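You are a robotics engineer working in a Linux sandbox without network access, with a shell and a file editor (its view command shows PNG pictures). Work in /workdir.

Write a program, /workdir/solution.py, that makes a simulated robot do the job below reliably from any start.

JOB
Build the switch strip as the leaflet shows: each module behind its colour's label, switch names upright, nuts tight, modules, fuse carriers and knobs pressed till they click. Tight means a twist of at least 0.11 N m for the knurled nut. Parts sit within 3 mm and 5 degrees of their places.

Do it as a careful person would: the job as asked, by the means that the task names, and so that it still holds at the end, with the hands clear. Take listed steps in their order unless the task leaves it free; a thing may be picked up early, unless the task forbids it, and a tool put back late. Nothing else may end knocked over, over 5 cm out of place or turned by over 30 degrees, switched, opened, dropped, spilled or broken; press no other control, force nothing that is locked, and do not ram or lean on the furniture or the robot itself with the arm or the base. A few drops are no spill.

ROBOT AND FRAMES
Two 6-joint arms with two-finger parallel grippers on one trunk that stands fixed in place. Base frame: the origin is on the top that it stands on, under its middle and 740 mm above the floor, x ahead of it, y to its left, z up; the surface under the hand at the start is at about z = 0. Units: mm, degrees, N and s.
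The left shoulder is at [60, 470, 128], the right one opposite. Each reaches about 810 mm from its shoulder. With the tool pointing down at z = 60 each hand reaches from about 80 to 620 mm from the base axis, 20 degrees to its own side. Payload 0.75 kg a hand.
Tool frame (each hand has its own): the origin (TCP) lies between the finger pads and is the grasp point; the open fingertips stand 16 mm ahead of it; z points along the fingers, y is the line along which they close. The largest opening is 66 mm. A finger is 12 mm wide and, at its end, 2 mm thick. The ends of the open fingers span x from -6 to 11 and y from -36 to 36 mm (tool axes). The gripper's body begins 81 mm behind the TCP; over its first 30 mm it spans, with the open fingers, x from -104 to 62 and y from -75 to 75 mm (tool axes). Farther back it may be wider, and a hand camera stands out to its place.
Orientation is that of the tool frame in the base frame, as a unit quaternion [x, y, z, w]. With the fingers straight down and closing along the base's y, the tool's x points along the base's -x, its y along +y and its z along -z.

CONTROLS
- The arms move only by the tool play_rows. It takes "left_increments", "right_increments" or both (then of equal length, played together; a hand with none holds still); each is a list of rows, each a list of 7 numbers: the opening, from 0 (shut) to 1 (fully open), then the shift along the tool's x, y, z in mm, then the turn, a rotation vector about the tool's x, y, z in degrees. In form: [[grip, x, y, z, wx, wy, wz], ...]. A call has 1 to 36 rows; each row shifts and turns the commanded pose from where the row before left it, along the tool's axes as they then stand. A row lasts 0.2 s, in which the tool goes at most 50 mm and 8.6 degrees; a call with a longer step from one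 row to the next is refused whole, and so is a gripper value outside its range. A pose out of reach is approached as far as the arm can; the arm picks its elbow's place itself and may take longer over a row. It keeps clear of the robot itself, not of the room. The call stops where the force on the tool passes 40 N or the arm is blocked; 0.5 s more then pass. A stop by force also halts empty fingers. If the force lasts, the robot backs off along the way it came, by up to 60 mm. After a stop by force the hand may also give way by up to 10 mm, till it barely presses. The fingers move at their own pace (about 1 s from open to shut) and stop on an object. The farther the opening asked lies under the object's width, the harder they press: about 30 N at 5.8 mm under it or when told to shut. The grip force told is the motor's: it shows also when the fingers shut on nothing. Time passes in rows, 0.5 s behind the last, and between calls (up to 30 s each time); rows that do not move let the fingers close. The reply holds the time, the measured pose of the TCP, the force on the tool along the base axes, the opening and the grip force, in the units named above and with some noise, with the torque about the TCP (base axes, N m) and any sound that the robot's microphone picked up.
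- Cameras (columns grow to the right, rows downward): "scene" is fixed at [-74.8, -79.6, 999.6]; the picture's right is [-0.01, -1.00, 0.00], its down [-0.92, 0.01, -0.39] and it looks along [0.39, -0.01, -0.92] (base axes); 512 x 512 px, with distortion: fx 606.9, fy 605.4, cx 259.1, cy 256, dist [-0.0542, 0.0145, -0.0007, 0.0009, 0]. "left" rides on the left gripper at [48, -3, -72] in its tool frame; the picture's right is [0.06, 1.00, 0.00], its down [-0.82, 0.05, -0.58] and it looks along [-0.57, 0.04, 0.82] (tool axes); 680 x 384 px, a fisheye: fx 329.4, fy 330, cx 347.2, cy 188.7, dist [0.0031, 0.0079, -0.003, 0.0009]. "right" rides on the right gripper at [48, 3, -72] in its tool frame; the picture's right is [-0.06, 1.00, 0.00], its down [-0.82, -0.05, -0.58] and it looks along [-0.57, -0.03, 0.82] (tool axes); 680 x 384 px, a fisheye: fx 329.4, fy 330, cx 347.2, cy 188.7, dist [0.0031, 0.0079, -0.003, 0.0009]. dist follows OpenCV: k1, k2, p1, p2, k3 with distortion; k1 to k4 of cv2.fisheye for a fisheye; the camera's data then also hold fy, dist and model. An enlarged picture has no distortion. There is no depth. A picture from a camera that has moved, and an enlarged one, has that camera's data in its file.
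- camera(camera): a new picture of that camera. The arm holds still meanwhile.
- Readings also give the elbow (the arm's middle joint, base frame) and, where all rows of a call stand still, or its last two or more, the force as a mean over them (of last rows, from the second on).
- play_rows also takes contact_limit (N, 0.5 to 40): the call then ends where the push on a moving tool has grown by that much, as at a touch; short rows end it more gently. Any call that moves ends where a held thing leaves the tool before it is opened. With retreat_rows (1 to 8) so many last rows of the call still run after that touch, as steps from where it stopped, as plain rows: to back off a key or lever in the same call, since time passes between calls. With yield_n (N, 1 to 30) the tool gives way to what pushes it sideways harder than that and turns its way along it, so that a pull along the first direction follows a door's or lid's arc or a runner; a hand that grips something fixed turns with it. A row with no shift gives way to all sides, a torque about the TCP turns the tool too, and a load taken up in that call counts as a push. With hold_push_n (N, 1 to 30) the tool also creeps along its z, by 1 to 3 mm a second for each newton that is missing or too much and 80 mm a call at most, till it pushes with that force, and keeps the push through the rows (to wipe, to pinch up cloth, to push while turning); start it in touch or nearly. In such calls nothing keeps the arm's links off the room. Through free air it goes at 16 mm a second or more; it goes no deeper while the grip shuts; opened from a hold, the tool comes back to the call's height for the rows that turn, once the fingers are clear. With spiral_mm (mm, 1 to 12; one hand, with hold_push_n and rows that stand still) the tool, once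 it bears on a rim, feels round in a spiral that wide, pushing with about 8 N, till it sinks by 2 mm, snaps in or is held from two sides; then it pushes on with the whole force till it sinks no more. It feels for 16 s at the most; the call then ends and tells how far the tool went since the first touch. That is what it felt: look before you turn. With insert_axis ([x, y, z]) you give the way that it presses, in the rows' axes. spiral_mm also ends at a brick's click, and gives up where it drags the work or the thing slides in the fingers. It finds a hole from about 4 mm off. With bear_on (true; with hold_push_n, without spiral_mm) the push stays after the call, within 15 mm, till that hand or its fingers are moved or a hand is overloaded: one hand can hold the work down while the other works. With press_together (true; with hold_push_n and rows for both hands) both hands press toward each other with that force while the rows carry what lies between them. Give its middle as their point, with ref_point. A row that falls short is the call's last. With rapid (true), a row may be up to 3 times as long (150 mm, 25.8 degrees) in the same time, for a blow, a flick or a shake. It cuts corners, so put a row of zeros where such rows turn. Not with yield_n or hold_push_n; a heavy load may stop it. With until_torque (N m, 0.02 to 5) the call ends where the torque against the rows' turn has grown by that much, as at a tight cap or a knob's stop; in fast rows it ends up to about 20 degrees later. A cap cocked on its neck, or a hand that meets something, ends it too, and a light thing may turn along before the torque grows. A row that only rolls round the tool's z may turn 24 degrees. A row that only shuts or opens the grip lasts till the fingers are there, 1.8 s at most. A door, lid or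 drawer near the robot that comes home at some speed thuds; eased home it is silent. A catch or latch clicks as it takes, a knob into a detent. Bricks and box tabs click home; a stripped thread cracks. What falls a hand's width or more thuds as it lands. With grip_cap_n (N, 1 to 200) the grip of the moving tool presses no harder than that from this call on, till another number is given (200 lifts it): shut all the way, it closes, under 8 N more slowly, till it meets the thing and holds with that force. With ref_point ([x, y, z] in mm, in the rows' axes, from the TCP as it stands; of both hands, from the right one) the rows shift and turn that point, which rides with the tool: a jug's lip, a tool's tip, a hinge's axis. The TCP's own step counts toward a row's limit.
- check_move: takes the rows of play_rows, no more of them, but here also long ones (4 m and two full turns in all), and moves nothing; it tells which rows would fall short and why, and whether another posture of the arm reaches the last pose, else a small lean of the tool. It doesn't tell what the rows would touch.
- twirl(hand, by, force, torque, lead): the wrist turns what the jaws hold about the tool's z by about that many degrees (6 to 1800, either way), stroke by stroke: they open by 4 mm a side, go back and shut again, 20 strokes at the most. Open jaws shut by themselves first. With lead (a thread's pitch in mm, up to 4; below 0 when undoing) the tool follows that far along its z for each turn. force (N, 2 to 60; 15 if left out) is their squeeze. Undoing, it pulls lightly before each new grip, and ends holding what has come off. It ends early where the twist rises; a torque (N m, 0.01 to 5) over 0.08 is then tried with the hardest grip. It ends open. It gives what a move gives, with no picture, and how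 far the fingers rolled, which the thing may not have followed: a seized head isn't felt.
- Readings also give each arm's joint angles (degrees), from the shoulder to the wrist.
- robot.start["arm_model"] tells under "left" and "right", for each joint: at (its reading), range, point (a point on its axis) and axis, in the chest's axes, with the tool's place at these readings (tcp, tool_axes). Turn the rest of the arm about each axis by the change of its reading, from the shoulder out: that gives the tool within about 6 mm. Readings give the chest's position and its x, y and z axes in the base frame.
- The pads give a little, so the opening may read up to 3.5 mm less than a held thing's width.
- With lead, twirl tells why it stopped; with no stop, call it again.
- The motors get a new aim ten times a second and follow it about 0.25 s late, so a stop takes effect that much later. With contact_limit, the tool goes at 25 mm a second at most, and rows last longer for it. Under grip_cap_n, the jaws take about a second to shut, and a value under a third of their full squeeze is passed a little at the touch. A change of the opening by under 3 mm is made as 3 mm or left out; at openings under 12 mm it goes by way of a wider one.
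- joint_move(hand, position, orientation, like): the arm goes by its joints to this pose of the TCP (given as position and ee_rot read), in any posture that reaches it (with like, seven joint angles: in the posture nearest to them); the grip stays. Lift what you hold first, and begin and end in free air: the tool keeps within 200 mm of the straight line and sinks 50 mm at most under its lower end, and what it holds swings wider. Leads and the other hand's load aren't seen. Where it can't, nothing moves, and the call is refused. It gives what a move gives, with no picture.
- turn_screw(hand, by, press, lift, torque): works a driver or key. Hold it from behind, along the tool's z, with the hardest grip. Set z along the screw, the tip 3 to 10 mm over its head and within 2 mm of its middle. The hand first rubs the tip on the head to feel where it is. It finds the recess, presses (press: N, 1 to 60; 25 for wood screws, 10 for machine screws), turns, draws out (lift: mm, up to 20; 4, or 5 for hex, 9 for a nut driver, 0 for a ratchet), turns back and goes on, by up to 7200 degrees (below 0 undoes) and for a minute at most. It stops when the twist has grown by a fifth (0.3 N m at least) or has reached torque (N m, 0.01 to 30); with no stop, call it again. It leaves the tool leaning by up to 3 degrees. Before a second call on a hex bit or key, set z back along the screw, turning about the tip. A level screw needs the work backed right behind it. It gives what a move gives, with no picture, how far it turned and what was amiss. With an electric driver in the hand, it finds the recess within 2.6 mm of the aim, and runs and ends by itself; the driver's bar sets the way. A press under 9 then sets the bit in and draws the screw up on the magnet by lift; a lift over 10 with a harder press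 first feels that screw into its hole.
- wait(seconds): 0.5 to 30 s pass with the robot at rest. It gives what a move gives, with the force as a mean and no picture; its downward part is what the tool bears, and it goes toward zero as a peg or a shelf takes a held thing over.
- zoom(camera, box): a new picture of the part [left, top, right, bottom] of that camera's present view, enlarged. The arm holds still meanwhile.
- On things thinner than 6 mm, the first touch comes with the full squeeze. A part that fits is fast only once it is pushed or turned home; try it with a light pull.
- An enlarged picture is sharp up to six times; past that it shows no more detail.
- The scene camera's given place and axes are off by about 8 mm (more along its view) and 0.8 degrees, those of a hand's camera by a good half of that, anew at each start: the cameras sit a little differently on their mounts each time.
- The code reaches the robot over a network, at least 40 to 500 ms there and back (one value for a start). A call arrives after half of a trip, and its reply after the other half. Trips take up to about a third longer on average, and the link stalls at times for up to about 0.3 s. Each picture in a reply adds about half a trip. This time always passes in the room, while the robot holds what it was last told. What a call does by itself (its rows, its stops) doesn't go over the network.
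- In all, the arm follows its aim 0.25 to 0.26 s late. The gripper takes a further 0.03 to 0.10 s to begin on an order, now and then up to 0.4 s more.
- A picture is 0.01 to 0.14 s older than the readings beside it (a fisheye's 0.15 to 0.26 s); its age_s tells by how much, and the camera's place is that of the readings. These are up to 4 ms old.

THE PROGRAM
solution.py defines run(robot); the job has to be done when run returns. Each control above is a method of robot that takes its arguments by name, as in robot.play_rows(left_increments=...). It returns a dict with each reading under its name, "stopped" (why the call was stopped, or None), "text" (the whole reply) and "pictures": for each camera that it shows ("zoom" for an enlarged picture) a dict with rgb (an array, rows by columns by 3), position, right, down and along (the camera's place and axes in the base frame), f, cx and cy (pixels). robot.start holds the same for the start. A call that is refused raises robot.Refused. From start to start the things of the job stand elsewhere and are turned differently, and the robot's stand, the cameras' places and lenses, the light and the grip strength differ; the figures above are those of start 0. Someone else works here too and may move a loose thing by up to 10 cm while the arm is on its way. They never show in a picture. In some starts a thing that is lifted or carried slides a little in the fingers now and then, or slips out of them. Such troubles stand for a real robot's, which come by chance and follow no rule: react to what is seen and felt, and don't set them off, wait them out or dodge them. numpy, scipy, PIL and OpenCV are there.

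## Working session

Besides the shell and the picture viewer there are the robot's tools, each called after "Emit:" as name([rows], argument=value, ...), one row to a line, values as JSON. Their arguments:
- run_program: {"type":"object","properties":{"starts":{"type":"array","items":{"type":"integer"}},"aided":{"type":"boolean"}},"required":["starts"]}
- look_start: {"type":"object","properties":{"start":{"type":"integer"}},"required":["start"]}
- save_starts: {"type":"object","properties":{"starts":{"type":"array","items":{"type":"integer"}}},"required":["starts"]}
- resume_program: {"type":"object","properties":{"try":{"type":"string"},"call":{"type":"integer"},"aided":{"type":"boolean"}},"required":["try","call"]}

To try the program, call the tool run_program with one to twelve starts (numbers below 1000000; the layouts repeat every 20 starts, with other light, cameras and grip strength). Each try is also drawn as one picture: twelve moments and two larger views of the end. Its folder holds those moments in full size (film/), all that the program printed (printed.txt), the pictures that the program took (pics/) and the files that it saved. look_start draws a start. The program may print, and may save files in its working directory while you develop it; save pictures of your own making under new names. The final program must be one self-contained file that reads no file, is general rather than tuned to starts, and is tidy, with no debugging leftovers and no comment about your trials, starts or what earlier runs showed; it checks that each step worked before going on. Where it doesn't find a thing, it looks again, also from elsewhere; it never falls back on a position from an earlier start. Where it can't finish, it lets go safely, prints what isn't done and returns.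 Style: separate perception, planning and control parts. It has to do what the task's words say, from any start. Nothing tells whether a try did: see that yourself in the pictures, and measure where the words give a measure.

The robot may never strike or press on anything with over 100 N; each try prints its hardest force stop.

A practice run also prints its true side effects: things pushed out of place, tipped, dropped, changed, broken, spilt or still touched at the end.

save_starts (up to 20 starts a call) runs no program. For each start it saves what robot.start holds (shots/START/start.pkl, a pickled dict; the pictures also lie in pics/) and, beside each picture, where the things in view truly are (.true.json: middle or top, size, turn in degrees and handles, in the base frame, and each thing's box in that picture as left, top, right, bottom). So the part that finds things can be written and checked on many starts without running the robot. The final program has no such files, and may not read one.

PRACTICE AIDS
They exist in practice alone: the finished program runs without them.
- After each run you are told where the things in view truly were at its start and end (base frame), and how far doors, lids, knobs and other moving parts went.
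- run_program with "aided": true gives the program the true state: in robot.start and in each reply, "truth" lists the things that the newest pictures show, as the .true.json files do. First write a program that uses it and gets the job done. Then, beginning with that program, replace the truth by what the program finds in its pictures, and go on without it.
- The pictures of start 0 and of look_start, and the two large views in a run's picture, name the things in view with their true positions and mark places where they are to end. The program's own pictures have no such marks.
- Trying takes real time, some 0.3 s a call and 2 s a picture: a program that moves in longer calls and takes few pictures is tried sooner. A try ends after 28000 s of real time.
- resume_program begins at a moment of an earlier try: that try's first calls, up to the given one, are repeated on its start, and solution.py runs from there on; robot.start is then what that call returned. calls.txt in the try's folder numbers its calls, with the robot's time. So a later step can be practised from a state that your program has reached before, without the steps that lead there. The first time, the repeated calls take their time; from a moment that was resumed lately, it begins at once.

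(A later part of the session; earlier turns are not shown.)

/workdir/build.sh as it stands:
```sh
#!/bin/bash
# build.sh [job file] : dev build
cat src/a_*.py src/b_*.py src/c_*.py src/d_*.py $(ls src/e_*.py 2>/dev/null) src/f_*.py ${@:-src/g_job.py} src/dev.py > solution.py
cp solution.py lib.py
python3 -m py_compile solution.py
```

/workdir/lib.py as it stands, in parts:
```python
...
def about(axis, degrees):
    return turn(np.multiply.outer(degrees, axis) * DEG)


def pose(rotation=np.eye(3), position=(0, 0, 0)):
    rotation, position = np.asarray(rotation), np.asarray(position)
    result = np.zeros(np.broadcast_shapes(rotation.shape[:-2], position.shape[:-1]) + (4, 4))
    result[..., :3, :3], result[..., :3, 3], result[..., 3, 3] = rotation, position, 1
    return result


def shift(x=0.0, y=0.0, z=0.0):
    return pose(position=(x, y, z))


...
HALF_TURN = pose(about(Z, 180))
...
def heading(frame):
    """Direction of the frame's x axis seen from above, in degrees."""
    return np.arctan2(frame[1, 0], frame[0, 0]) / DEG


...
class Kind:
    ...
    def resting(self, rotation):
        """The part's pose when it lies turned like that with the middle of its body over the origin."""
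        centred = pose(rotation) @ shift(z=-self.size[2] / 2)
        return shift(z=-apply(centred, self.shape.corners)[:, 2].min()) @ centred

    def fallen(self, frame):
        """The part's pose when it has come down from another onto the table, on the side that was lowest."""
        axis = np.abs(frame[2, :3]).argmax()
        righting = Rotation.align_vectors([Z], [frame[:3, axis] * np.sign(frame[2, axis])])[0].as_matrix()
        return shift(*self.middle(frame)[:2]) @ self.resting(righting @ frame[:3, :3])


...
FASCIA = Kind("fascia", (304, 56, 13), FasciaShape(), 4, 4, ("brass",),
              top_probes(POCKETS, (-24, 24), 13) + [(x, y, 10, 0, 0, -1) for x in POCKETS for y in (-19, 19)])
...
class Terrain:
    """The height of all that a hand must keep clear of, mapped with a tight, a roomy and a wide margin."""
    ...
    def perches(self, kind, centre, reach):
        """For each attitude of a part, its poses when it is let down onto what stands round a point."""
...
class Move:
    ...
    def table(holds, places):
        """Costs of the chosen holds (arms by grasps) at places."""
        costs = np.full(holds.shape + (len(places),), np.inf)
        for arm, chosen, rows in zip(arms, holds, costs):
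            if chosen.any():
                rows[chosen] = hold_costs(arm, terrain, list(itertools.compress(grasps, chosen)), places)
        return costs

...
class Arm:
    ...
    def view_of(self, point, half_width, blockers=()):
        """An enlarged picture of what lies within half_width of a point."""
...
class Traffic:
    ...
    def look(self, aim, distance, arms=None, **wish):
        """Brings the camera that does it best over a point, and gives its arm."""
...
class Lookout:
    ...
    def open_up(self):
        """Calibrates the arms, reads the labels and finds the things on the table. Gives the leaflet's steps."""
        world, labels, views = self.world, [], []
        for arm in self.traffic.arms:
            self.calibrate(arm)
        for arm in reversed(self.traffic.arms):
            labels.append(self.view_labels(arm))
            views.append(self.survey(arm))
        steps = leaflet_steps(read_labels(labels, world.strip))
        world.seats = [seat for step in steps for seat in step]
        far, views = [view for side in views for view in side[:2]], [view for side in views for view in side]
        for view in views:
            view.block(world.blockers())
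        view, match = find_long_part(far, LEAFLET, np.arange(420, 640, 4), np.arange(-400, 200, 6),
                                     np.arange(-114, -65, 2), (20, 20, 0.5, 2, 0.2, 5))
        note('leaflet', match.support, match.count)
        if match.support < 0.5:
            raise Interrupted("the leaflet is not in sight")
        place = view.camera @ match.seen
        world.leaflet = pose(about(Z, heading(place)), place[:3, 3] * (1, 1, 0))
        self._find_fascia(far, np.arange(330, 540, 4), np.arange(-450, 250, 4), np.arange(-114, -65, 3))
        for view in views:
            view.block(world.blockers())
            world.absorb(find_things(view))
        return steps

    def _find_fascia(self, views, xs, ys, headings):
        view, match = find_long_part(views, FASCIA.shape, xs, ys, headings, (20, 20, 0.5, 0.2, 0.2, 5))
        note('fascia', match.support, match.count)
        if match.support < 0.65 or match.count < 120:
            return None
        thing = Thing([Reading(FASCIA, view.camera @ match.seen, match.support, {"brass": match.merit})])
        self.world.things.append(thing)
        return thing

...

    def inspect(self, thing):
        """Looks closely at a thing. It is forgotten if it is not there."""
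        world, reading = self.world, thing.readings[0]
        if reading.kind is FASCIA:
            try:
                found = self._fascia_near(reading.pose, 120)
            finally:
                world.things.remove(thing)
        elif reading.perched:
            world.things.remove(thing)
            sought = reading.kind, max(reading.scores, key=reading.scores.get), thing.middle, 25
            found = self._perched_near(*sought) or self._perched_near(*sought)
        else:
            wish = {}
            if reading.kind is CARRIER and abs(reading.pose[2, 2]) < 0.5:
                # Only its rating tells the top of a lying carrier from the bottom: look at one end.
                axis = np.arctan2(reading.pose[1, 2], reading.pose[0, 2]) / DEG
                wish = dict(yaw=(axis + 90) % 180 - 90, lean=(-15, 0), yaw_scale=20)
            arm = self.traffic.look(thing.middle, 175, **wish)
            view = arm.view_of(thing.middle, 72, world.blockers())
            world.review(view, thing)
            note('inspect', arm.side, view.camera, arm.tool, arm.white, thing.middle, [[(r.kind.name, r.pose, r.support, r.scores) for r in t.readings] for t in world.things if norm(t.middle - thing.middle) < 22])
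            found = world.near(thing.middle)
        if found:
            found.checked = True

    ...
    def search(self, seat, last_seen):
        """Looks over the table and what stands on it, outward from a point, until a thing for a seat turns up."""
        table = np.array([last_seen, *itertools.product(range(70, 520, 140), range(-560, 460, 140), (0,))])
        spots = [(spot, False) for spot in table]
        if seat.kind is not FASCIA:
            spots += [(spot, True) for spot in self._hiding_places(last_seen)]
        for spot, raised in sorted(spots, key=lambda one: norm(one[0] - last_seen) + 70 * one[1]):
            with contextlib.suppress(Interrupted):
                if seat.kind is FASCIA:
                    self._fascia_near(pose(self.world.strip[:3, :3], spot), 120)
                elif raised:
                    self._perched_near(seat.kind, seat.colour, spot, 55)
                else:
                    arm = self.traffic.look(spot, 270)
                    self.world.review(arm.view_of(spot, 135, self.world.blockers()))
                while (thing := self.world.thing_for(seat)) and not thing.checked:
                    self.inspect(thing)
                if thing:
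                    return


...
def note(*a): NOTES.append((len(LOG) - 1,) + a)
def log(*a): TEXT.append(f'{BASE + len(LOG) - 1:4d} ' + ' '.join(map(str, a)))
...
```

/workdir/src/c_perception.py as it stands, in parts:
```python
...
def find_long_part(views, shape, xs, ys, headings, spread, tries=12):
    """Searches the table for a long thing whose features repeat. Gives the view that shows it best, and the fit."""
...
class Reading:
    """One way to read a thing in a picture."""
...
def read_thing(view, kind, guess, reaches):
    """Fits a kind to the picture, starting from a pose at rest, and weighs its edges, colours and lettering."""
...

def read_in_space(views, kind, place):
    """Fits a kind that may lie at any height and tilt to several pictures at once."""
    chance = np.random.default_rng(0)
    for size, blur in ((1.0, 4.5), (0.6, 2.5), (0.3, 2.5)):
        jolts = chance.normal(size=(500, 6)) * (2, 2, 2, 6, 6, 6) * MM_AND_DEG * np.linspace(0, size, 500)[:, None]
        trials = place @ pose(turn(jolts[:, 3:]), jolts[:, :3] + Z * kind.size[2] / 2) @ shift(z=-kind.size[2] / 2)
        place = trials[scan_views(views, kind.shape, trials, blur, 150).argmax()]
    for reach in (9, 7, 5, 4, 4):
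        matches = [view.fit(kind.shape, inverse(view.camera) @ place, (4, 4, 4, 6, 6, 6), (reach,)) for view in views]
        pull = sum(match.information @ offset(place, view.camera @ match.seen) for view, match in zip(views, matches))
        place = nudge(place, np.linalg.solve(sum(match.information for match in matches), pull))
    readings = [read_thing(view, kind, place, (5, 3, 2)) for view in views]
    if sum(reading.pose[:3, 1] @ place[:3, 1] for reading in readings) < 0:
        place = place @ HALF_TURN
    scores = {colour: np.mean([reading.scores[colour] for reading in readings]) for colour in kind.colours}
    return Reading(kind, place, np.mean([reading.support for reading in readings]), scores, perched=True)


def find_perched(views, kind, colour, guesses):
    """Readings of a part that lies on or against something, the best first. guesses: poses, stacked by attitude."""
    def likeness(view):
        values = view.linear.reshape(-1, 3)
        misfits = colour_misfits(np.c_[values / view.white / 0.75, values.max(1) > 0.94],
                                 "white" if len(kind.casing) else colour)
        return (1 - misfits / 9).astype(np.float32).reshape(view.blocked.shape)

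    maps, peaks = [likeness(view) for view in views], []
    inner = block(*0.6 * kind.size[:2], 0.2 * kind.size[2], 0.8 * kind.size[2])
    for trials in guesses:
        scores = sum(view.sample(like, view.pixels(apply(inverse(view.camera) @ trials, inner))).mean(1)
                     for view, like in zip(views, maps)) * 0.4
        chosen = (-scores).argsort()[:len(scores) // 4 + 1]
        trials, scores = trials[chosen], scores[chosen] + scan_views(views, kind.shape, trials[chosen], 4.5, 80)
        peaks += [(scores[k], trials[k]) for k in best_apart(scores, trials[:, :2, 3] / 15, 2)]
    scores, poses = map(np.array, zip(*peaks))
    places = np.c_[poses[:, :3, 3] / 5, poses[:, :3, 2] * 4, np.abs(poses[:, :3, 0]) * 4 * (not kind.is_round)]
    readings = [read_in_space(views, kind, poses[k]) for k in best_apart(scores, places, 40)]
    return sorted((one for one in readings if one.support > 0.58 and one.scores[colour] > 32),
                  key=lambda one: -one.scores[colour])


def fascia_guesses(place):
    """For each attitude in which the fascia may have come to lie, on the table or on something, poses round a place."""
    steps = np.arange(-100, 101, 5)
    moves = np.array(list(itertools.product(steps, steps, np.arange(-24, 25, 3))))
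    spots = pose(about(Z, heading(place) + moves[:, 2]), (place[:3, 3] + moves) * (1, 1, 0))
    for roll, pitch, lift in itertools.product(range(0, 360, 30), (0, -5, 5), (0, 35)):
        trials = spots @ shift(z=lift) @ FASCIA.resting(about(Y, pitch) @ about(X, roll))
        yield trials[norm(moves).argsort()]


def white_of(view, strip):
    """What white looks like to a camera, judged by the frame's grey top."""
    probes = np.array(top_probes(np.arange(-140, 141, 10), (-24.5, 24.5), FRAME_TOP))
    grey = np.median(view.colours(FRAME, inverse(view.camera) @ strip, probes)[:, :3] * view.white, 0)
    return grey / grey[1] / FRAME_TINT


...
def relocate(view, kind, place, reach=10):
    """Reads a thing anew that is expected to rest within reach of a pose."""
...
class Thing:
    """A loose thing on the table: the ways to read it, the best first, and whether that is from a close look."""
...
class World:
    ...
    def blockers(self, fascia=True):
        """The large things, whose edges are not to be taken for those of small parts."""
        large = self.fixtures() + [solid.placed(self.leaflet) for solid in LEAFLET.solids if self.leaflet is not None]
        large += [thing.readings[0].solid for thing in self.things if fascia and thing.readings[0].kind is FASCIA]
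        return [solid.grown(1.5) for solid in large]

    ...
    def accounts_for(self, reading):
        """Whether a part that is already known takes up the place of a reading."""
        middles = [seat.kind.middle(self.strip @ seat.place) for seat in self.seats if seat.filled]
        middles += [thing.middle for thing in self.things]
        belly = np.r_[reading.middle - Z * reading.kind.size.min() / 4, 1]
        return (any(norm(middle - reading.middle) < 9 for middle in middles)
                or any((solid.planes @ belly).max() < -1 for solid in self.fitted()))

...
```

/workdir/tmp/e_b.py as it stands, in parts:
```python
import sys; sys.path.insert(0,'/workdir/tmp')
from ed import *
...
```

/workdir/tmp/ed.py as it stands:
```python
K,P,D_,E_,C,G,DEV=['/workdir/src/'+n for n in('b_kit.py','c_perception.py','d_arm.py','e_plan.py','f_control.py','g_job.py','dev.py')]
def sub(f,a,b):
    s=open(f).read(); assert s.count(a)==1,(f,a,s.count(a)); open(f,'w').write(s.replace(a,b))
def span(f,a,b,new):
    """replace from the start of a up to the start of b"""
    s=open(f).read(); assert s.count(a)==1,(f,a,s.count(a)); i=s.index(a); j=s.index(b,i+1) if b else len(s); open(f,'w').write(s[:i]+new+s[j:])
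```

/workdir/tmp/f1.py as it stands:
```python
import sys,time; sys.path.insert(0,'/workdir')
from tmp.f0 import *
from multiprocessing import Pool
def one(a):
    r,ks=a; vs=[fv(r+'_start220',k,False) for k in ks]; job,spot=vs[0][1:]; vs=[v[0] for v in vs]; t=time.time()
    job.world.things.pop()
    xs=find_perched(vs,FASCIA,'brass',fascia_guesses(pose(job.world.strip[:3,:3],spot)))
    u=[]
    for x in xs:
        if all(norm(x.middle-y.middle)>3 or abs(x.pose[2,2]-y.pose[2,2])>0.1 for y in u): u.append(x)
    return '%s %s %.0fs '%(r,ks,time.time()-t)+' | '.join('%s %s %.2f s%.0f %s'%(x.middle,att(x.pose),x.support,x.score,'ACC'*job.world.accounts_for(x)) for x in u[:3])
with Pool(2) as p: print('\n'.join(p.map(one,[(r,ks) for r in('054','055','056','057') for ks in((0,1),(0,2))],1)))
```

```bash
cd /workdir && cat > tmp/e_c.py <<'EOF'
import sys; sys.path.insert(0,'/workdir/tmp')
from ed import *
sub(P,'''def read_in_space(views, kind, place):''','''def read_together(views, kind, place, perched):
    """How well several pictures bear out that a part lies at a pose."""
    readings = [read_thing(view, kind, place, (5, 3, 2)) for view in views]
    if sum(reading.pose[:3, 1] @ place[:3, 1] for reading in readings) < 0:
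        place = place @ HALF_TURN
    scores = {colour: np.mean([reading.scores[colour] for reading in readings]) for colour in kind.colours}
    return Reading(kind, place, np.mean([reading.support for reading in readings]), scores, perched)


def read_in_space(views, kind, place):''')
span(P,'''    readings = [read_thing(view, kind, place, (5, 3, 2)) for view in views]
    if sum(reading.pose[:3, 1] @ place[:3, 1] for reading in readings) < 0:
        place = place @ HALF_TURN
    scores = {colour: np.mean([reading.scores[colour] for reading in readings]) for colour in kind.colours}
    return Reading(kind, place, np.mean([reading.support for reading in readings]), scores, perched=True)''','\n\ndef find_perched','''    return read_together(views, kind, place, perched=True)
''')
sub(P,'''    return sorted((one for one in readings if one.support > 0.58 and one.scores[colour] > 32),
                  key=lambda one: -one.scores[colour])
''','''    return sorted(readings, key=lambda one: -one.scores[colour])
''')
span(P,'def fascia_guesses(place):','def white_of(','''def find_fallen_fascia(views, place):
    """Readings of the fascia where it has come down near a pose, on any side and on anything; the best first."""
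    steps = np.arange(-100, 101, 5)
    moves = np.array(sorted(itertools.product(steps, steps, np.arange(-24, 25, 3)), key=norm))
    spots = pose(about(Z, heading(place) + moves[:, 2]), (place[:3, 3] + moves) * (1, 1, 0))
    guesses = (spots @ shift(z=lift) @ FASCIA.resting(about(Y, pitch) @ about(X, roll))
               for roll, pitch, lift in itertools.product(range(0, 360, 30), (0, -5, 5), (0, 35)))
    readings = find_perched(views, FASCIA, "brass", guesses)
    for _ in range(2):
        # Its windows repeat and look much the same from both sides, so a good fit may have a better neighbour.
        for along, flip in itertools.product((-28, 0, 28), (np.eye(4), pose(about(X, 180), 23 * Z))):
            guess = readings[0].pose @ shift(x=along) @ flip
            lying = relocate(views[0], FASCIA, FASCIA.fallen(guess), 6).pose
            readings += [read_in_space(views, FASCIA, guess), read_together(views, FASCIA, lying, perched=False)]
        readings.sort(key=lambda one: 80 * one.perched - one.score)
    return readings


''')
span(C,'    def _find_fascia(self','    def inspect(self','''    def _find_fascia(self, views, xs, ys, headings, least):
        """Looks for the fascia lying face up on the table. least: the support that its fit needs."""
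        view, match = find_long_part(views, FASCIA.shape, xs, ys, headings, (20, 20, 0.5, 0.2, 0.2, 5))
        note('fascia', match.support, match.count)
        if match.support < least or match.count < 300 * least:
            return None
        thing = Thing([Reading(FASCIA, view.camera @ match.seen, match.support, {"brass": match.merit})])
        self.world.things.append(thing)
        return thing

    def _fascia_near(self, place):
        spot, steps = place[:3, 3] * (1, 1, 0), np.arange(-120, 121, 4)
        arm = self.traffic.look(spot, 300, yaw=heading(place) % 180 - 90)
        found = self._find_fascia([arm.view(self.WIDE, self.world.blockers(fascia=False))], spot[0] + steps,
                                  spot[1] + steps, heading(place) + np.arange(-30, 31, 3), 0.85)
        if found:
            return found
        views = [arm.view(self.WIDE)]
        self.traffic.look(spot, 300, [arm], yaw=heading(arm.tool @ HALF_TURN), lean=next(self.slants))
        return self._adopt(find_fallen_fascia(views + [arm.view(self.WIDE)], place), "brass", 350)

    def _perched_near(self, kind, colour, spot, reach):
        """Looks for a part that has fallen onto or against something: from above, and at a new slant each time."""
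        arm = self.traffic.look(spot, 190)
        views = [arm.view_of(spot, 75)]
        self.traffic.look(spot, 190, [arm], yaw=heading(arm.tool @ HALF_TURN), lean=next(self.slants))
        views.append(arm.view_of(spot, 75))
        guesses = Terrain(self.world).perches(kind, spot, reach)
        return self._adopt(find_perched(views, kind, colour, guesses), colour, 32)

    def _adopt(self, readings, colour, least):
        """Makes a thing of the first reading that scores enough and is not of a part already known."""
        for reading in readings:
            if reading.support > 0.58 and reading.scores[colour] > least and not self.world.accounts_for(reading):
                log('adopt', f'{reading.support:.2f}', reading.middle, reading.pose[2, :3], reading.scores, reading.perched)
                self.world.things.append(Thing([reading]))
                return self.world.things[-1]
        return None

''')
sub(C,'np.arange(-450, 250, 4), np.arange(-114, -65, 3))','np.arange(-450, 250, 4), np.arange(-114, -65, 3), 0.6)')
sub(C,'''            try:
                found = self._fascia_near(reading.pose, 120)
            finally:
                world.things.remove(thing)
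''','''            world.things.remove(thing)
            found = self._fascia_near(reading.pose)
''')
sub(C,'self._fascia_near(pose(self.world.strip[:3, :3], spot), 120)','self._fascia_near(pose(self.world.strip[:3, :3], spot))')
EOF
python3 tmp/e_c.py && ./build.sh && sed -i "s/xs=find_perched(vs,FASCIA,'brass',fascia_guesses(pose(job.world.strip\[:3,:3\],spot)))/xs=find_fallen_fascia(vs,pose(job.world.strip[:3,:3],spot))/; s/'ACC'\*job/'P'*x.perched+'ACC'*job/" tmp/f1.py && OMP_NUM_THREADS=1 python3 tmp/f1.py;  python3 - <<'EOF'
import pickle,os,numpy as np
o=[]
for r in sorted(os.listdir('runs')):
    if r[:3] in('045','047','051','053'):
        N=pickle.load(open(f'runs/{r}/log.pkl','rb'))[1]
        o+=[(round(n[2],2),n[3]) for n in N if n[1]=='fascia'][:1]
print(sorted(o)[:6],sorted(o,key=lambda x:x[1])[:6])
EOF
```

```text
054 (0, 1) 17s [ 452.4 -113.2    6.5] roll -180 pitch -0 0.68 s702  | [ 451.4 -112.8   10.4] roll -174 pitch 2 0.65 s617 P | [ 453.8 -141.2    6.6] roll -180 pitch -0 0.61 s466 
054 (0, 2) 16s [ 452.4 -113.2    6.5] roll -180 pitch -0 0.70 s817  | [ 451.2 -113.7    9.7] roll -170 pitch -2 0.60 s543 P | [ 453.8 -141.2    6.6] roll -180 pitch -0 0.57 s432 
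055 (0, 1) 17s [ 442.6 -105.3    6.6] roll -180 pitch -0 0.66 s653  | [ 445.5 -133.2    6.7] roll -180 pitch -0 0.60 s445  | [439.8 -77.5   6.7] roll -180 pitch 0 0.56 s362 
055 (0, 2) 17s [ 442.6 -105.3    6.6] roll -180 pitch -0 0.70 s770  | [ 445.5 -133.2    6.7] roll -180 pitch -0 0.62 s521  | [439.8 -77.5   6.7] roll -180 pitch 0 0.60 s464 
056 (0, 1) 17s [ 356.2 -104.9   52. ] roll -1 pitch -5 0.93 s669 P | [ 353.6 -132.5   49.8] roll -1 pitch -6 0.83 s522 P | [358.7 -77.1  55.3] roll -1 pitch -6 0.81 s498 P
056 (0, 2) 17s [ 356.2 -105.    51.6] roll -1 pitch -5 0.94 s709 P | [ 353.5 -132.6   49.1] roll -1 pitch -5 0.82 s540 P | [358.8 -77.2  54.4] roll -1 pitch -5 0.81 s536 P
057 (0, 1) 18s [ 469.3 -117.1    6.5] roll -180 pitch -0 0.67 s641  | [ 467.2 -117.5   10.3] roll -172 pitch -0 0.66 s617 P | [ 472.4 -145.     6.7] roll -180 pitch -0 0.60 s445 
057 (0, 2) 17s [ 469.3 -117.1    6.5] roll -180 pitch -0 0.67 s680  | [ 472.4 -145.     6.7] roll -180 pitch -0 0.57 s385  | [466.2 -89.3   6.6] roll -180 pitch -0 0.54 s327 
[(0.98, 325), (0.99, 337), (0.99, 360), (0.99, 386), (0.99, 406), (0.99, 414)] [(0.98, 325), (0.99, 337), (0.99, 360), (0.99, 386), (0.99, 406), (0.99, 414)]
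```

```bash
cd /workdir && ls && cat resume.txt; wc -l src/*.py && cat build.sh && cat tmp/ed.py && cat tmp/j_fdrop.py
```

```text
__pycache__
base.py
build.sh
dims.py
e0.py
e1.py
e2.py
e3.py
e4.py
e5.py
e6.py
e7.py
e8.py
e9.py
e_common.py
final.py
lib.py
mont.py
pics
resume.txt
runs
shots
solution.py
src
start0
tmp
vis.py
053_start220 522
   200 src/a_geometry.py
   172 src/b_kit.py
   670 src/c_perception.py
   151 src/d_arm.py
    67 src/dev.py
   415 src/e_plan.py
   670 src/f_control.py
   158 src/g_job.py
  2503 total
#!/bin/bash
# build.sh [job file] : dev build
cat src/a_*.py src/b_*.py src/c_*.py src/d_*.py $(ls src/e_*.py 2>/dev/null) src/f_*.py ${@:-src/g_job.py} src/dev.py > solution.py
cp solution.py lib.py
python3 -m py_compile solution.py
K,P,D_,E_,C,G,DEV=['/workdir/src/'+n for n in('b_kit.py','c_perception.py','d_arm.py','e_plan.py','f_control.py','g_job.py','dev.py')]
def sub(f,a,b):
    s=open(f).read(); assert s.count(a)==1,(f,a,s.count(a)); open(f,'w').write(s.replace(a,b))
def span(f,a,b,new):
    """replace from the start of a up to the start of b"""
    s=open(f).read(); assert s.count(a)==1,(f,a,s.count(a)); i=s.index(a); j=s.index(b,i+1) if b else len(s); open(f,'w').write(s[:i]+new+s[j:])


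def run(robot):
    """drops the fascia part of the way to its seat, pictures it, and fetches it back by the truth"""
    job = Job(robot); restore(job); w = job.world
    share, extra = map(float, open('/workdir/tmp/fdrop.txt').read().split())
    seat = job.steps[3][0]
    while True:
        thing = job.find(seat); move = job.plan(seat, thing); arm = move.arm
        job.fitter.take(move, thing, seat.colour)
        if move.is_final: break
        job.fitter.put_down(arm, move.target)
    goal = arm.posture(plan_rise(arm, Terrain(w), move.target @ inverse(arm.load.held)))
    route = [arm.motors] + plan_route(arm, Terrain(w), goal)
    path = np.vstack([np.linspace(a, b, 30) for a, b in zip(route, route[1:])])
    mids = np.array([FASCIA.middle(t @ arm.load.held) for t in arm.model.tool(path)])
    print('way', mids[::15].round().tolist())
    k = np.argmin(np.abs(mids[:, 0] - move.target[0, 3] - share))
    arm.swing([*route[1:k // 30 + 1], path[k]], 22)
    if extra: arm.line(shift(y=extra) @ arm.tool)
    print('at', FASCIA.middle(arm.tool @ arm.load.held))
    load, arm.load = arm.load, None
    arm.set_grip(66)
    w.expect(load.reading, FASCIA.fallen(arm.tool @ load.held))
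    job.fitter.rise(arm)
    checkpoint(job)
    spot = w.things[-1].middle
    for lean in ((18, 0), (-12, 0), (10, 28)):
        a = job.traffic.look(spot, 300, yaw=0, lean=lean); a.view(Lookout.WIDE); note('fview', spot)
    print([t for t in LOG[-1][2].get('truth', []) if 'fascia' in t['name']])
```

```bash
cd /workdir && cat src/e_plan.py
```

```text
# ======================================================================================================
# Planning
# ======================================================================================================

FULL_OPENING = 66.0
PLAY = 9.0          # how much wider than a part the fingers open to pass it
SHOVE_OPENING = 4.0
STAGING_COST = 3.0
SWERVE = np.array([15, 8, 12, 20, 12, 40]) * DEG


def hand_body():
    """Points on the gripper's body, its two cameras and the wrist, in the tool frame."""
    rail, camera = block(70, 154, -125, -81, x=-5), block(38, 50, -120, -66, x=47)
    back_camera = np.r_[block(0.1, 46, -125, -94, x=-104), block(0.1, 46, -150, -81, x=-40)]
    return np.vstack([skin(part, 15) for part in (rail, camera, back_camera, rings((45, -230), (45, -125), sides=8))])


HAND_BODY = hand_body()
FINGER = np.vstack([skin(piece.corners, spacing) for piece, spacing in zip(finger(1, 0), (4, 12))])


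def finger_points(opening):
    spread = FINGER + Y * opening / 2
    return np.vstack([spread, spread * (1, -1, 1)])


class Terrain:
    """The height of all that a hand must keep clear of, mapped with a tight, a roomy and a wide margin."""

    CORNER, SIZE = np.array([-250, -850]), (1150, 1700)

    def __init__(self, world, without=None):
        if world.leaflet is None:
            bodies = [block(2000, 2000, 0, 70), *self.tent(pose(about(Z, -90), (420, 0, 0)), 800)]
            bodies += [solid.corners for solid in World.ROBOT]
        else:
            bodies = self.tent(world.leaflet, 216) + [solid.corners for solid in world.fixtures()]
            readings = [thing.readings[0] for thing in world.things if thing is not without]
            bodies += [apply(one.pose, solid.corners) for one in readings for solid in one.kind.shape.solids]
        bodies.sort(key=lambda corners: corners[:, 2].max())
        self.tight, self.roomy, self.wide = (self._draw(bodies, margin) for margin in (1, 8, 22))
        # Someone may have moved a part to anywhere, so a long way passes over the whole table as over a part.
        self.cruise = np.maximum(self.roomy, 40)

    @staticmethod
    def tent(place, half_width):
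        """The standing leaflet as a stack of slabs."""
        return [apply(place, block(2 * half_width, 242 - 0.86 * z, z, z + 10, y=115 + 0.057 * z))
                for z in range(0, 270, 10)]

    def _draw(self, bodies, margin):
        heights = np.zeros(self.SIZE, np.float32)
        for corners in bodies:
            outline = cv2.convexHull((corners[:, 1::-1] - self.CORNER[::-1]).round().astype(np.int32))
            cv2.fillConvexPoly(heights, outline, float(corners[:, 2].max()))
            cv2.polylines(heights, [outline], True, float(corners[:, 2].max()), 2 * margin)
        return heights

    def under(self, heights, points):
        cells = np.clip((points[..., :2] - self.CORNER + 0.5).astype(int), 0, np.array(self.SIZE) - 1)
        return heights[cells[..., 0], cells[..., 1]]

    def clearance(self, heights, frames, points):
        """For each of a stack of frames, the least height above the map of points that ride with it."""
        least = [np.zeros(0)]
        for first in range(0, len(frames), 500):
            placed = apply(frames[first:first + 500].astype(np.float32), points.astype(np.float32))
            least.append((placed[..., 2] - self.under(heights, placed)).min(1))
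        return np.concatenate(least)

    def perches(self, kind, centre, reach):
        """For each attitude of a part, its poses when it is let down onto what stands round a point."""
        steps = np.arange(-reach, reach + 1, 2.5)
        spots = centre + np.array(list(itertools.product(steps, steps, (0,))))
        spots = np.vstack([centre, spots[self.under(self.wide, spots) > 0]])
        core = kind.skin[::2] - 3 * np.sign(kind.skin[::2].round() - Z * kind.size[2] / 2)
        rolls = [about(Y, roll) for roll in np.arange(0, 181, 22.5)]
        if not kind.is_round:
            rolls += [about(X, roll) for roll in np.arange(22.5, 180, 22.5)]
            rolls += [about(Y, 90) @ about(Z, roll) for roll in (22.5, 45, 67.5, 112.5, 135, 157.5)]
        for roll, yaw in itertools.product(rolls, range(0, 360, 12)):
            poses = pose(about(Z, yaw) @ roll, spots) @ shift(z=-kind.size[2] / 2)
            poses[:, 2, 3] -= self.clearance(self.tight, poses, core) - 3
            yield np.vstack([shift(z=-sunk) @ poses for sunk in (0, 5, 10, 15, 20)])

    def headroom(self, tools, load=None, cruising=False):
        """Clearance of a travelling hand, whatever its opening, with its load."""
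        points = [HAND_BODY, finger_points(FULL_OPENING)[::3], finger_points(20)[::3]] + ([load.points] if load else [])
        return self.clearance(self.cruise if cruising else self.roomy, tools, np.vstack(points))


@dataclass(eq=False)
class Grasp:
    tool: np.ndarray    # the tool's pose in the part's frame
    width: float
    fits: bool          # whether the part can go into its seat when it is held like this

    def holds(self, opening):
        return -4.5 < opening - self.width < 2.5


@dataclass(eq=False)
class Load:
    """A part in a hand."""
    kind: Kind
    grasp: Grasp
    held: np.ndarray    # the part's pose in the tool frame
    reading: Reading    # how it was found on the table

    @property
    def points(self):
        return apply(self.held, self.kind.skin)


@dataclass(eq=False)
class Move:
    """Take a part from its source with an arm and a grasp, and bring it to a target: its seat, or the table."""
    arm: "Arm"
    grasp: Grasp
    source: np.ndarray
    target: np.ndarray
    is_final: bool
    cost: float


def grasps_of(kind):
    """Pinches across the part's length or width, at every pitch about the closing line."""
    grasps = []
    for yaw, pitch in itertools.product((0, 90, 180, 270), np.arange(-180, 180, 7.5)):
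        lengthwise, height = yaw % 180 == 0, kind.collar if pitch == 0 else kind.waist
        width = kind.size[1] if lengthwise else kind.size[0]
        if kind is FASCIA and not lengthwise:
            # Through two windows, round the bars on either side of the middle one.
            width, height = 37.4, 8
            if abs(pitch) > 25:
                continue
        # A nut is held on the wrist's axis, to be turned about it.
        pinch = shift(z=PINCH[2, 3]) if kind is NUT and pitch == 0 else PINCH
        tool = pose(about(Z, yaw) @ about(Y, pitch) @ DOWN, Z * height) @ inverse(pinch)
        grasps.append(Grasp(tool, width, pitch == 0 and (lengthwise or kind.is_round)))
    return grasps


def odd_grasps_of(kind):
    """Pinches for a part that no plain one reaches: somewhat aslant, or across its height."""
    grasps = grasps_of(kind)[::2]
    if kind is not FASCIA:
        # A dimmer is taken beside its shaft, and a lamp's dome may slide off the fingertip.
        height, asides = (kind.size[2], (-13, 13)) if kind is DIMMER else (min(kind.shape.high[2], 39), (0,))
        for side, pitch, aside in itertools.product((-90, 90), range(0, 360, 15), asides):
            tool = pose(about(Z, pitch) @ about(X, side), (0, aside, height / 2)) @ inverse(PINCH)
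            if aside * tool[1, 2] < 4:
                grasps.append(Grasp(tool, height, False))
    return [Grasp(grasp.tool @ PINCH @ pose(about(X, slant)) @ inverse(PINCH), grasp.width, False)
            for grasp in grasps for slant in (0, -8, 8)]


def alike(kind, place, named=False):
    """The poses that cannot be told from a part's pose; a name on it, if that counts, leaves just one."""
    yaws = np.arange(0, 360, 15) if kind.is_round else (0,) if named else (0, 180)
    return place @ pose(about(Z, yaws))


def strain(motors):
    """How close postures come to a joint's end, a stretched elbow or a straight wrist; inf if too close."""
    low, high = np.array([-160, -75, 27, -165, 20, -165]), np.array([160, 66, 165, 165, 113, 165])
    room = np.minimum(motors / DEG - low, high - motors / DEG)
    cost = (np.maximum(1 - room / (20, 10, 35, 20, 15, 20), 0) ** 2) @ (1.5, 1.5, 8, 1.5, 1.5, 1.5)
    return np.where((room > 0).all(-1), cost, np.inf)


def hold_costs(arm, terrain, grasps, places):
    """How awkward it is for an arm to hold a part, for each grasp (rows) at each place (columns)."""
    costs = np.full((len(grasps), len(places)), np.inf)
    holds = np.array([grasp.tool for grasp in grasps])
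    pointing, closing = (holds[:, :3, axis] @ places[:, 2, :3].T for axis in (2, 1))
    rows, columns = np.nonzero((pointing < -0.48) & (np.abs(closing) < 0.35))
    if len(rows) == 0:
        return costs
    tools = places[columns] @ holds[rows]
    cost = strain(arm.model.motors(tools)) + 1.5 * (1 + tools[:, 2, 2]) + 12 * tools[:, 2, 1] ** 2
    cost += 0.5 * strain(arm.model.motors(shift(z=45) @ tools))
    alive = np.isfinite(cost)
    room = terrain.clearance(terrain.roomy, tools[alive], HAND_BODY)
    cost[alive] += np.where(room > 7, np.maximum(1 - room / 25, 0), np.inf)
    alive = np.isfinite(cost)
    above, fingers = shift(z=70) @ tools[alive], finger_points(FULL_OPENING)[::5]
    cost[alive] += np.where(terrain.clearance(terrain.roomy, above, fingers) > 10, 0, np.inf)
    # A hold that only just fits is lost as soon as the part lies a little differently.
    cost[alive] += 1.5 * (terrain.clearance(terrain.wide, above, np.vstack([HAND_BODY[::2], fingers])) < 0)
    widths = np.array([grasp.width for grasp in grasps])[rows]
    for width in set(widths):
        chosen = np.isfinite(cost) & (widths == width)
        points = finger_points(width + PLAY)
        cost[chosen] += np.where(terrain.clearance(terrain.tight, tools[chosen], points) > 0.4, 0, np.inf)
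        cost[chosen] += terrain.clearance(terrain.roomy, tools[chosen], points) < 0.4
    costs[rows, columns] = cost
    return costs


def staging_places(terrain, kind, source):
    """Free places on the table where a part can be put down: upright or as it lies, and also on any side
    if it is upside down or askew."""
    lying = kind.fallen(source)[:3, :3]
    rests, spacing = [np.eye(3)] + [lying] * (not upright(lying)), 45
    if kind is not FASCIA and (lying[2, 2] < -0.9 or lying[2] @ source[2, :3] < 0.98):
        rests, spacing = rests + [about(axis, 90) for axis in (X, -X, Y, -Y)], 80
    near = source[:2, 3] + np.array(list(itertools.product(range(-50, 51, spacing // 2 + 3), repeat=2)))
    spots = np.vstack([near, list(itertools.product(range(90, 500, spacing), range(-450, 451, spacing)))])
    spots = pose(position=np.c_[spots, np.zeros(len(spots))])
    yaws = heading(source) + np.array([-10, -5, 0, 5, 10]) if kind is FASCIA else np.arange(0, 360, 30)
    rests = pose(about(Z, yaws))[:, None] @ np.array([kind.resting(rest) for rest in rests])
    places = (spots[:, None] @ rests.reshape(-1, 4, 4)).reshape(-1, 4, 4)
    shadow = (kind.skin - kind.size * Z / 2) * (1 + 10 / kind.size.max()) + kind.size * Z / 2
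    return places[~terrain.under(terrain.roomy, apply(places, shadow)).any(1)]


def distrust(arm, grasps, shunned):
    """A further cost for each grasp that moves which have just failed have used."""
    return [2.0 * sum(move.arm is arm and np.allclose(move.grasp.tool, grasp.tool, atol=0.2) for move in shunned)
            for grasp in grasps]


def plan_move(arms, terrain, kind, source, seat, shunned=()):
    """The first move on the cheapest way to a seat, or None. Moves by way of the table stand the part up, turn it
    or pass it on."""
    grasps = grasps_of(kind)
    sources = alike(kind, source, named=True)[:6]
    goals = alike(kind, seat, named=kind in (SWITCH, CARRIER))

    def table(holds, places):
        """Costs of the chosen holds (arms by grasps) at places."""
        costs = np.full(holds.shape + (len(places),), np.inf)
        for arm, chosen, rows in zip(arms, holds, costs):
            if chosen.any():
                rows[chosen] = hold_costs(arm, terrain, list(itertools.compress(grasps, chosen)), places)
        return costs

    def cheapest(ends, targets, is_final):
        totals = first + ends.min(2)
        side, index = np.unravel_index(totals.argmin(), totals.shape)
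        return Move(arms[side], grasps[index], sources[taking[side, index].argmin()],
                    targets[ends[side, index].argmin()], is_final, totals.min())

    every = np.ones((len(arms), len(grasps)), bool)
    taking = table(every, sources)
    first = taking.min(2) + [distrust(arm, grasps, shunned) for arm in arms]
    ends = table(every & [grasp.fits for grasp in grasps], goals)
    if np.isinf(ends).all():
        raise Interrupted("something is in the way at its seat")
    if np.isinf(first).all():
        return None
    best = cheapest(ends, goals, True)
    places = staging_places(terrain, kind, source)
    detour = STAGING_COST + 0.002 * norm(places[:, :3, 3] - source[:3, 3])
    for depth in (1, 2, 3):
        if best.cost < STAGING_COST * depth + 1.5 or len(places) == 0:
            break
        onward = ends.min(2)
        resting = (table(np.isfinite(onward), places) + onward[..., None]).min((0, 1)) + detour
        useful = places[np.isfinite(resting)]
        if len(useful) == 0:
            break
        ends = table(np.isfinite(first), useful) + resting[np.isfinite(resting)]
        best = min(best, cheapest(ends, useful, False), key=lambda move: move.cost)
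        if best.cost > STAGING_COST * (depth + 1) + 1.5:
            ends = table(every, useful) + resting[np.isfinite(resting)]
    return best if np.isfinite(best.cost) else None


def plan_rescue(arms, terrain, kind, source, shunned):
    """A move that takes a part out of a tight or distant spot by an odd grasp, or None."""
    grasps, places, moves = odd_grasps_of(kind), staging_places(terrain, kind, source), []
    onward = np.min([hold_costs(arm, terrain, grasps_of(kind)[::6], places) for arm in arms], axis=(0, 1))
    # A slanting pinch may squeeze the part out, so a straight one is preferred.
    slants = np.array([np.abs(grasp.tool[:3, 1]).max() < 0.999 for grasp in grasps])
    for arm in arms:
        taking = hold_costs(arm, terrain, grasps, source[None])[:, 0] + distrust(arm, grasps, shunned) + 4 * slants
        for index in taking.argsort()[:6]:
            costs = taking[index] + hold_costs(arm, terrain, [grasps[index]], places)[0] + onward
            costs += 0.004 * norm(places[:, :3, 3] - source[:3, 3])
            moves.append(Move(arm, grasps[index], source, places[costs.argmin()], False, costs.min()))
    return min((move for move in moves if np.isfinite(move.cost)), key=lambda move: move.cost, default=None)


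def plan_shove(arms, terrain, reading):
    """An arm and its tool's poses at both ends of a level push that brings a thing into the open, or None."""
    points, fingers = apply(reading.pose, reading.kind.skin), finger_points(SHOVE_OPENING + 4)
    grasps, pushes, efforts = grasps_of(reading.kind), [], []
    for angle, length in itertools.product(range(0, 360, 15), (25, 40, 60, 85)):
        way, across = about(Z, angle).T[:2]
        slide = pose(position=np.linspace(0, length, 16)[:, None] * way)
        if (terrain.clearance(terrain.tight, slide[3:], points).min() < -2
                or terrain.under(terrain.roomy, apply(slide[-1], points)).any()):
            continue
        # The thing may stop short, slide on or turn a little; it should be easy to take in each case.
        landings = [reading.kind.fallen(shift(*reading.middle + way * (length + miss)) @ pose(about(Z, twist))
                                        @ shift(*-reading.middle) @ reading.pose)
                    for miss, twist in itertools.product((-8, 6), (-15, 0, 15))]
        costs = np.min([hold_costs(arm, terrain, grasps, np.array(landings)) for arm in arms], axis=(0, 1))
        if np.isinf(costs).mean() > 0.5:
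            continue
        onward = np.minimum(costs, 20).mean()
        for aside, lean, yaw in itertools.product((0, -4, 4, -8, 8), (0, -19, 19), (0, 180)):
            ahead = points[np.abs((points - reading.middle) @ across - aside) < 14]
            tip = reading.middle * (1, 1, 0) + way * (((ahead - reading.middle) @ way).min() - 9) + across * aside
            rotation = about(Z, angle) @ about(X, lean) @ about(Y, -10) @ about(Z, yaw) @ DOWN
            tools = slide @ pose(rotation, tip) @ inverse(PINCH)
            height = 4 + max(-terrain.clearance(terrain.tight, tools, fingers).min(), points[:, 2].min())
            if height < ahead[:, 2].max() - 4:
                pushes.append(shift(z=height) @ tools[[0, -1]])
                efforts.append(onward + 0.03 * length + 0.15 * abs(aside) + 0.1 * height)
    if not pushes:
        return None
    bare, ends = Grasp(np.eye(4), SHOVE_OPENING - PLAY, False), np.reshape(pushes, (-1, 4, 4))
    costs = np.array([hold_costs(arm, terrain, [bare], ends).reshape(-1, 2).sum(1) + efforts for arm in arms])
    side, index = np.unravel_index(costs.argmin(), costs.shape)
    return (arms[side], *pushes[index]) if np.isfinite(costs.min()) else None


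def plan_put_back(arm, terrain):
    """A free place on the table for the part in a hand, to lie as it lay before."""
    load = arm.load
    places = staging_places(terrain, load.kind, load.reading.pose)
    costs = hold_costs(arm, terrain, [load.grasp], places)[0] + 0.004 * norm(places[:, :3, 3] - load.reading.middle)
    return places[costs.argmin()] if np.isfinite(costs).any() else load.reading.pose


def plan_strokes(arms, terrain, place):
    """The arm that turns a nut best, the tool's pose where a stroke begins, and the last joint's angle at its end."""
    tool = place @ next(grasp.tool for grasp in grasps_of(NUT) if grasp.fits)
    arm = min(arms, key=lambda one: np.nan_to_num(strain(one.model.motors(tool) * (1, 1, 1, 1, 1, 0))))
    postures = np.tile(arm.model.motors(tool), (31, 1))
    postures[:, 5] = np.linspace(-150, 150, 31) * DEG
    free = terrain.clearance(terrain.roomy, arm.model.tool(postures), HAND_BODY) > 10
    stroke = max(np.split(postures, np.flatnonzero(~free)), key=len)[1:]
    return arm, arm.model.tool(stroke[0]), stroke[-1, 5]


def plan_look(arm, terrain, aim, distance, yaw=None, lean=(18, 0), yaw_scale=30):
    """Cost and posture for looking at a point from a distance, along a line that the fingers leave free.

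    The tool is turned about as far as yaw and lean (about its y and x) say; a lean of 18 looks straight down.
    """
    yaws = np.arange(-180, 180, 15) if yaw is None else yaw + np.arange(-60, 61, 15)
    options = np.array(list(itertools.product(yaws, range(-30, 31, 10), range(-30, 31, 10), (0, -25, 35))), float)
    rotations = (about(Z, options[:, 0]) @ DOWN @ about(Y, lean[0] + options[:, 1]) @ about(X, lean[1] + options[:, 2]))
    mount = arm.model.mount
    rays = rotations @ mount[:3, :3] @ (0, -0.31, 0.95)
    tools = pose(rotations, aim - rays * (distance + options[:, 3:]) - rotations @ mount[:3, 3])
    postures = arm.model.motors(tools)
    options[:, 0] = 0 if yaw is None else options[:, 0] - yaw
    costs = strain(postures) + norm(options / (yaw_scale, 8, 8, 40)) + 0.15 * np.abs(postures - arm.motors).sum(1)
    costs[np.isnan(costs) | (rays[:, 2] > -0.7)] = np.inf
    alive = np.isfinite(costs)
    costs[alive] += np.where(terrain.headroom(tools[alive]) > 22, 0, np.inf)
    return costs.min(), postures[costs.argmin()]


def plan_rise(arm, terrain, tool, room=18):
    """The pose straight above a tool pose from which the hand is free to travel."""
    tools = pose(position=np.arange(15, 130, 5)[:, None] * Z) @ tool
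    tools = tools[arm.model.motors(tools)[:, 2] > 24 * DEG]
    return tools[np.minimum(terrain.headroom(tools, arm.load), room).argmax()] if len(tools) else tool


def plan_sidestep(arm, terrain, tool):
    """The nearest pose at the height of a tool pose that is clear of anything tall beside it."""
    tools = pose(position=rings(*((radius, 0) for radius in (0, 12, 24, 40)), sides=8)) @ tool
    free = (terrain.headroom(tools, arm.load) > 5) & (arm.model.motors(tools)[:, 2] > 20 * DEG)
    return tools[free.argmax()]


def plan_route(arm, terrain, goal):
    """Postures to pass on the way to a goal, or None. The arm is raised as far as it has to be,
    and tucked in or swerved aside if that is not enough."""
    def room(*postures, cruising=False):
        path = np.vstack([np.linspace(a, b, int(np.abs(b - a).max() / (1.5 * DEG)) + 2)
                          for a, b in zip(postures, postures[1:])])
        return terrain.headroom(arm.model.tool(path), arm.load, cruising).min()

    def raised(end):
        """Postures above one end of the way, as far up as the hand gets freely, with their effort."""
        least, found = min(room(end, end) - 3, 8), []
        for lift in (0, 5, 7.5, 10, 17, 28):
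            swung = end - np.eye(6)[1] * lift * DEG
            straight = arm.model.motors(shift(z=7 * lift) @ arm.model.tool(end))
            if swung[1] > -95 * DEG and room(end, swung) >= least:
                found.append((lift, swung))
            elif np.isfinite(strain(straight)) and (lift <= 10 or room(end, straight) >= least):
                found.append((lift, straight))
        return found

    start = arm.motors
    enough = min(room(start, start) - 2, room(goal, goal) - 2, 15)
    if np.abs(goal - start).max() < 12 * DEG and room(start, goal) > enough:
        return [goal]
    tucked = [np.r_[posture[0], np.array([-15, 95, 0, 90, 0]) * DEG] for posture in (start, goal)]
    highs = list(itertools.product(raised(start), raised(goal)))
    options = [(first + last + extra, [high, *middle, higher]) for (first, high), (last, higher) in highs
               for extra, middle in ((0, []), (30, tucked[:1]), (30, tucked[1:]), (50, tucked))]
    chance = np.random.default_rng(0)
    for (first, high), (last, higher) in highs * (150 // len(highs)):
        via = high + (higher - high) * chance.choice((0, 0.5, 1)) + chance.normal(size=6) * SWERVE
        if min(first, last) > 0 and np.isfinite(strain(via)):
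            options.append((200, [high, via, higher]))
    best = (-np.inf, None)
    for effort, postures in sorted(options, key=lambda option: option[0]):
        if best[0] > (28 if effort < 200 else 12):
            break
        best = max(best, (room(*postures, cruising=True), postures), key=lambda option: option[0])
    return best[1] + [goal] if best[0] > 5 else None
```

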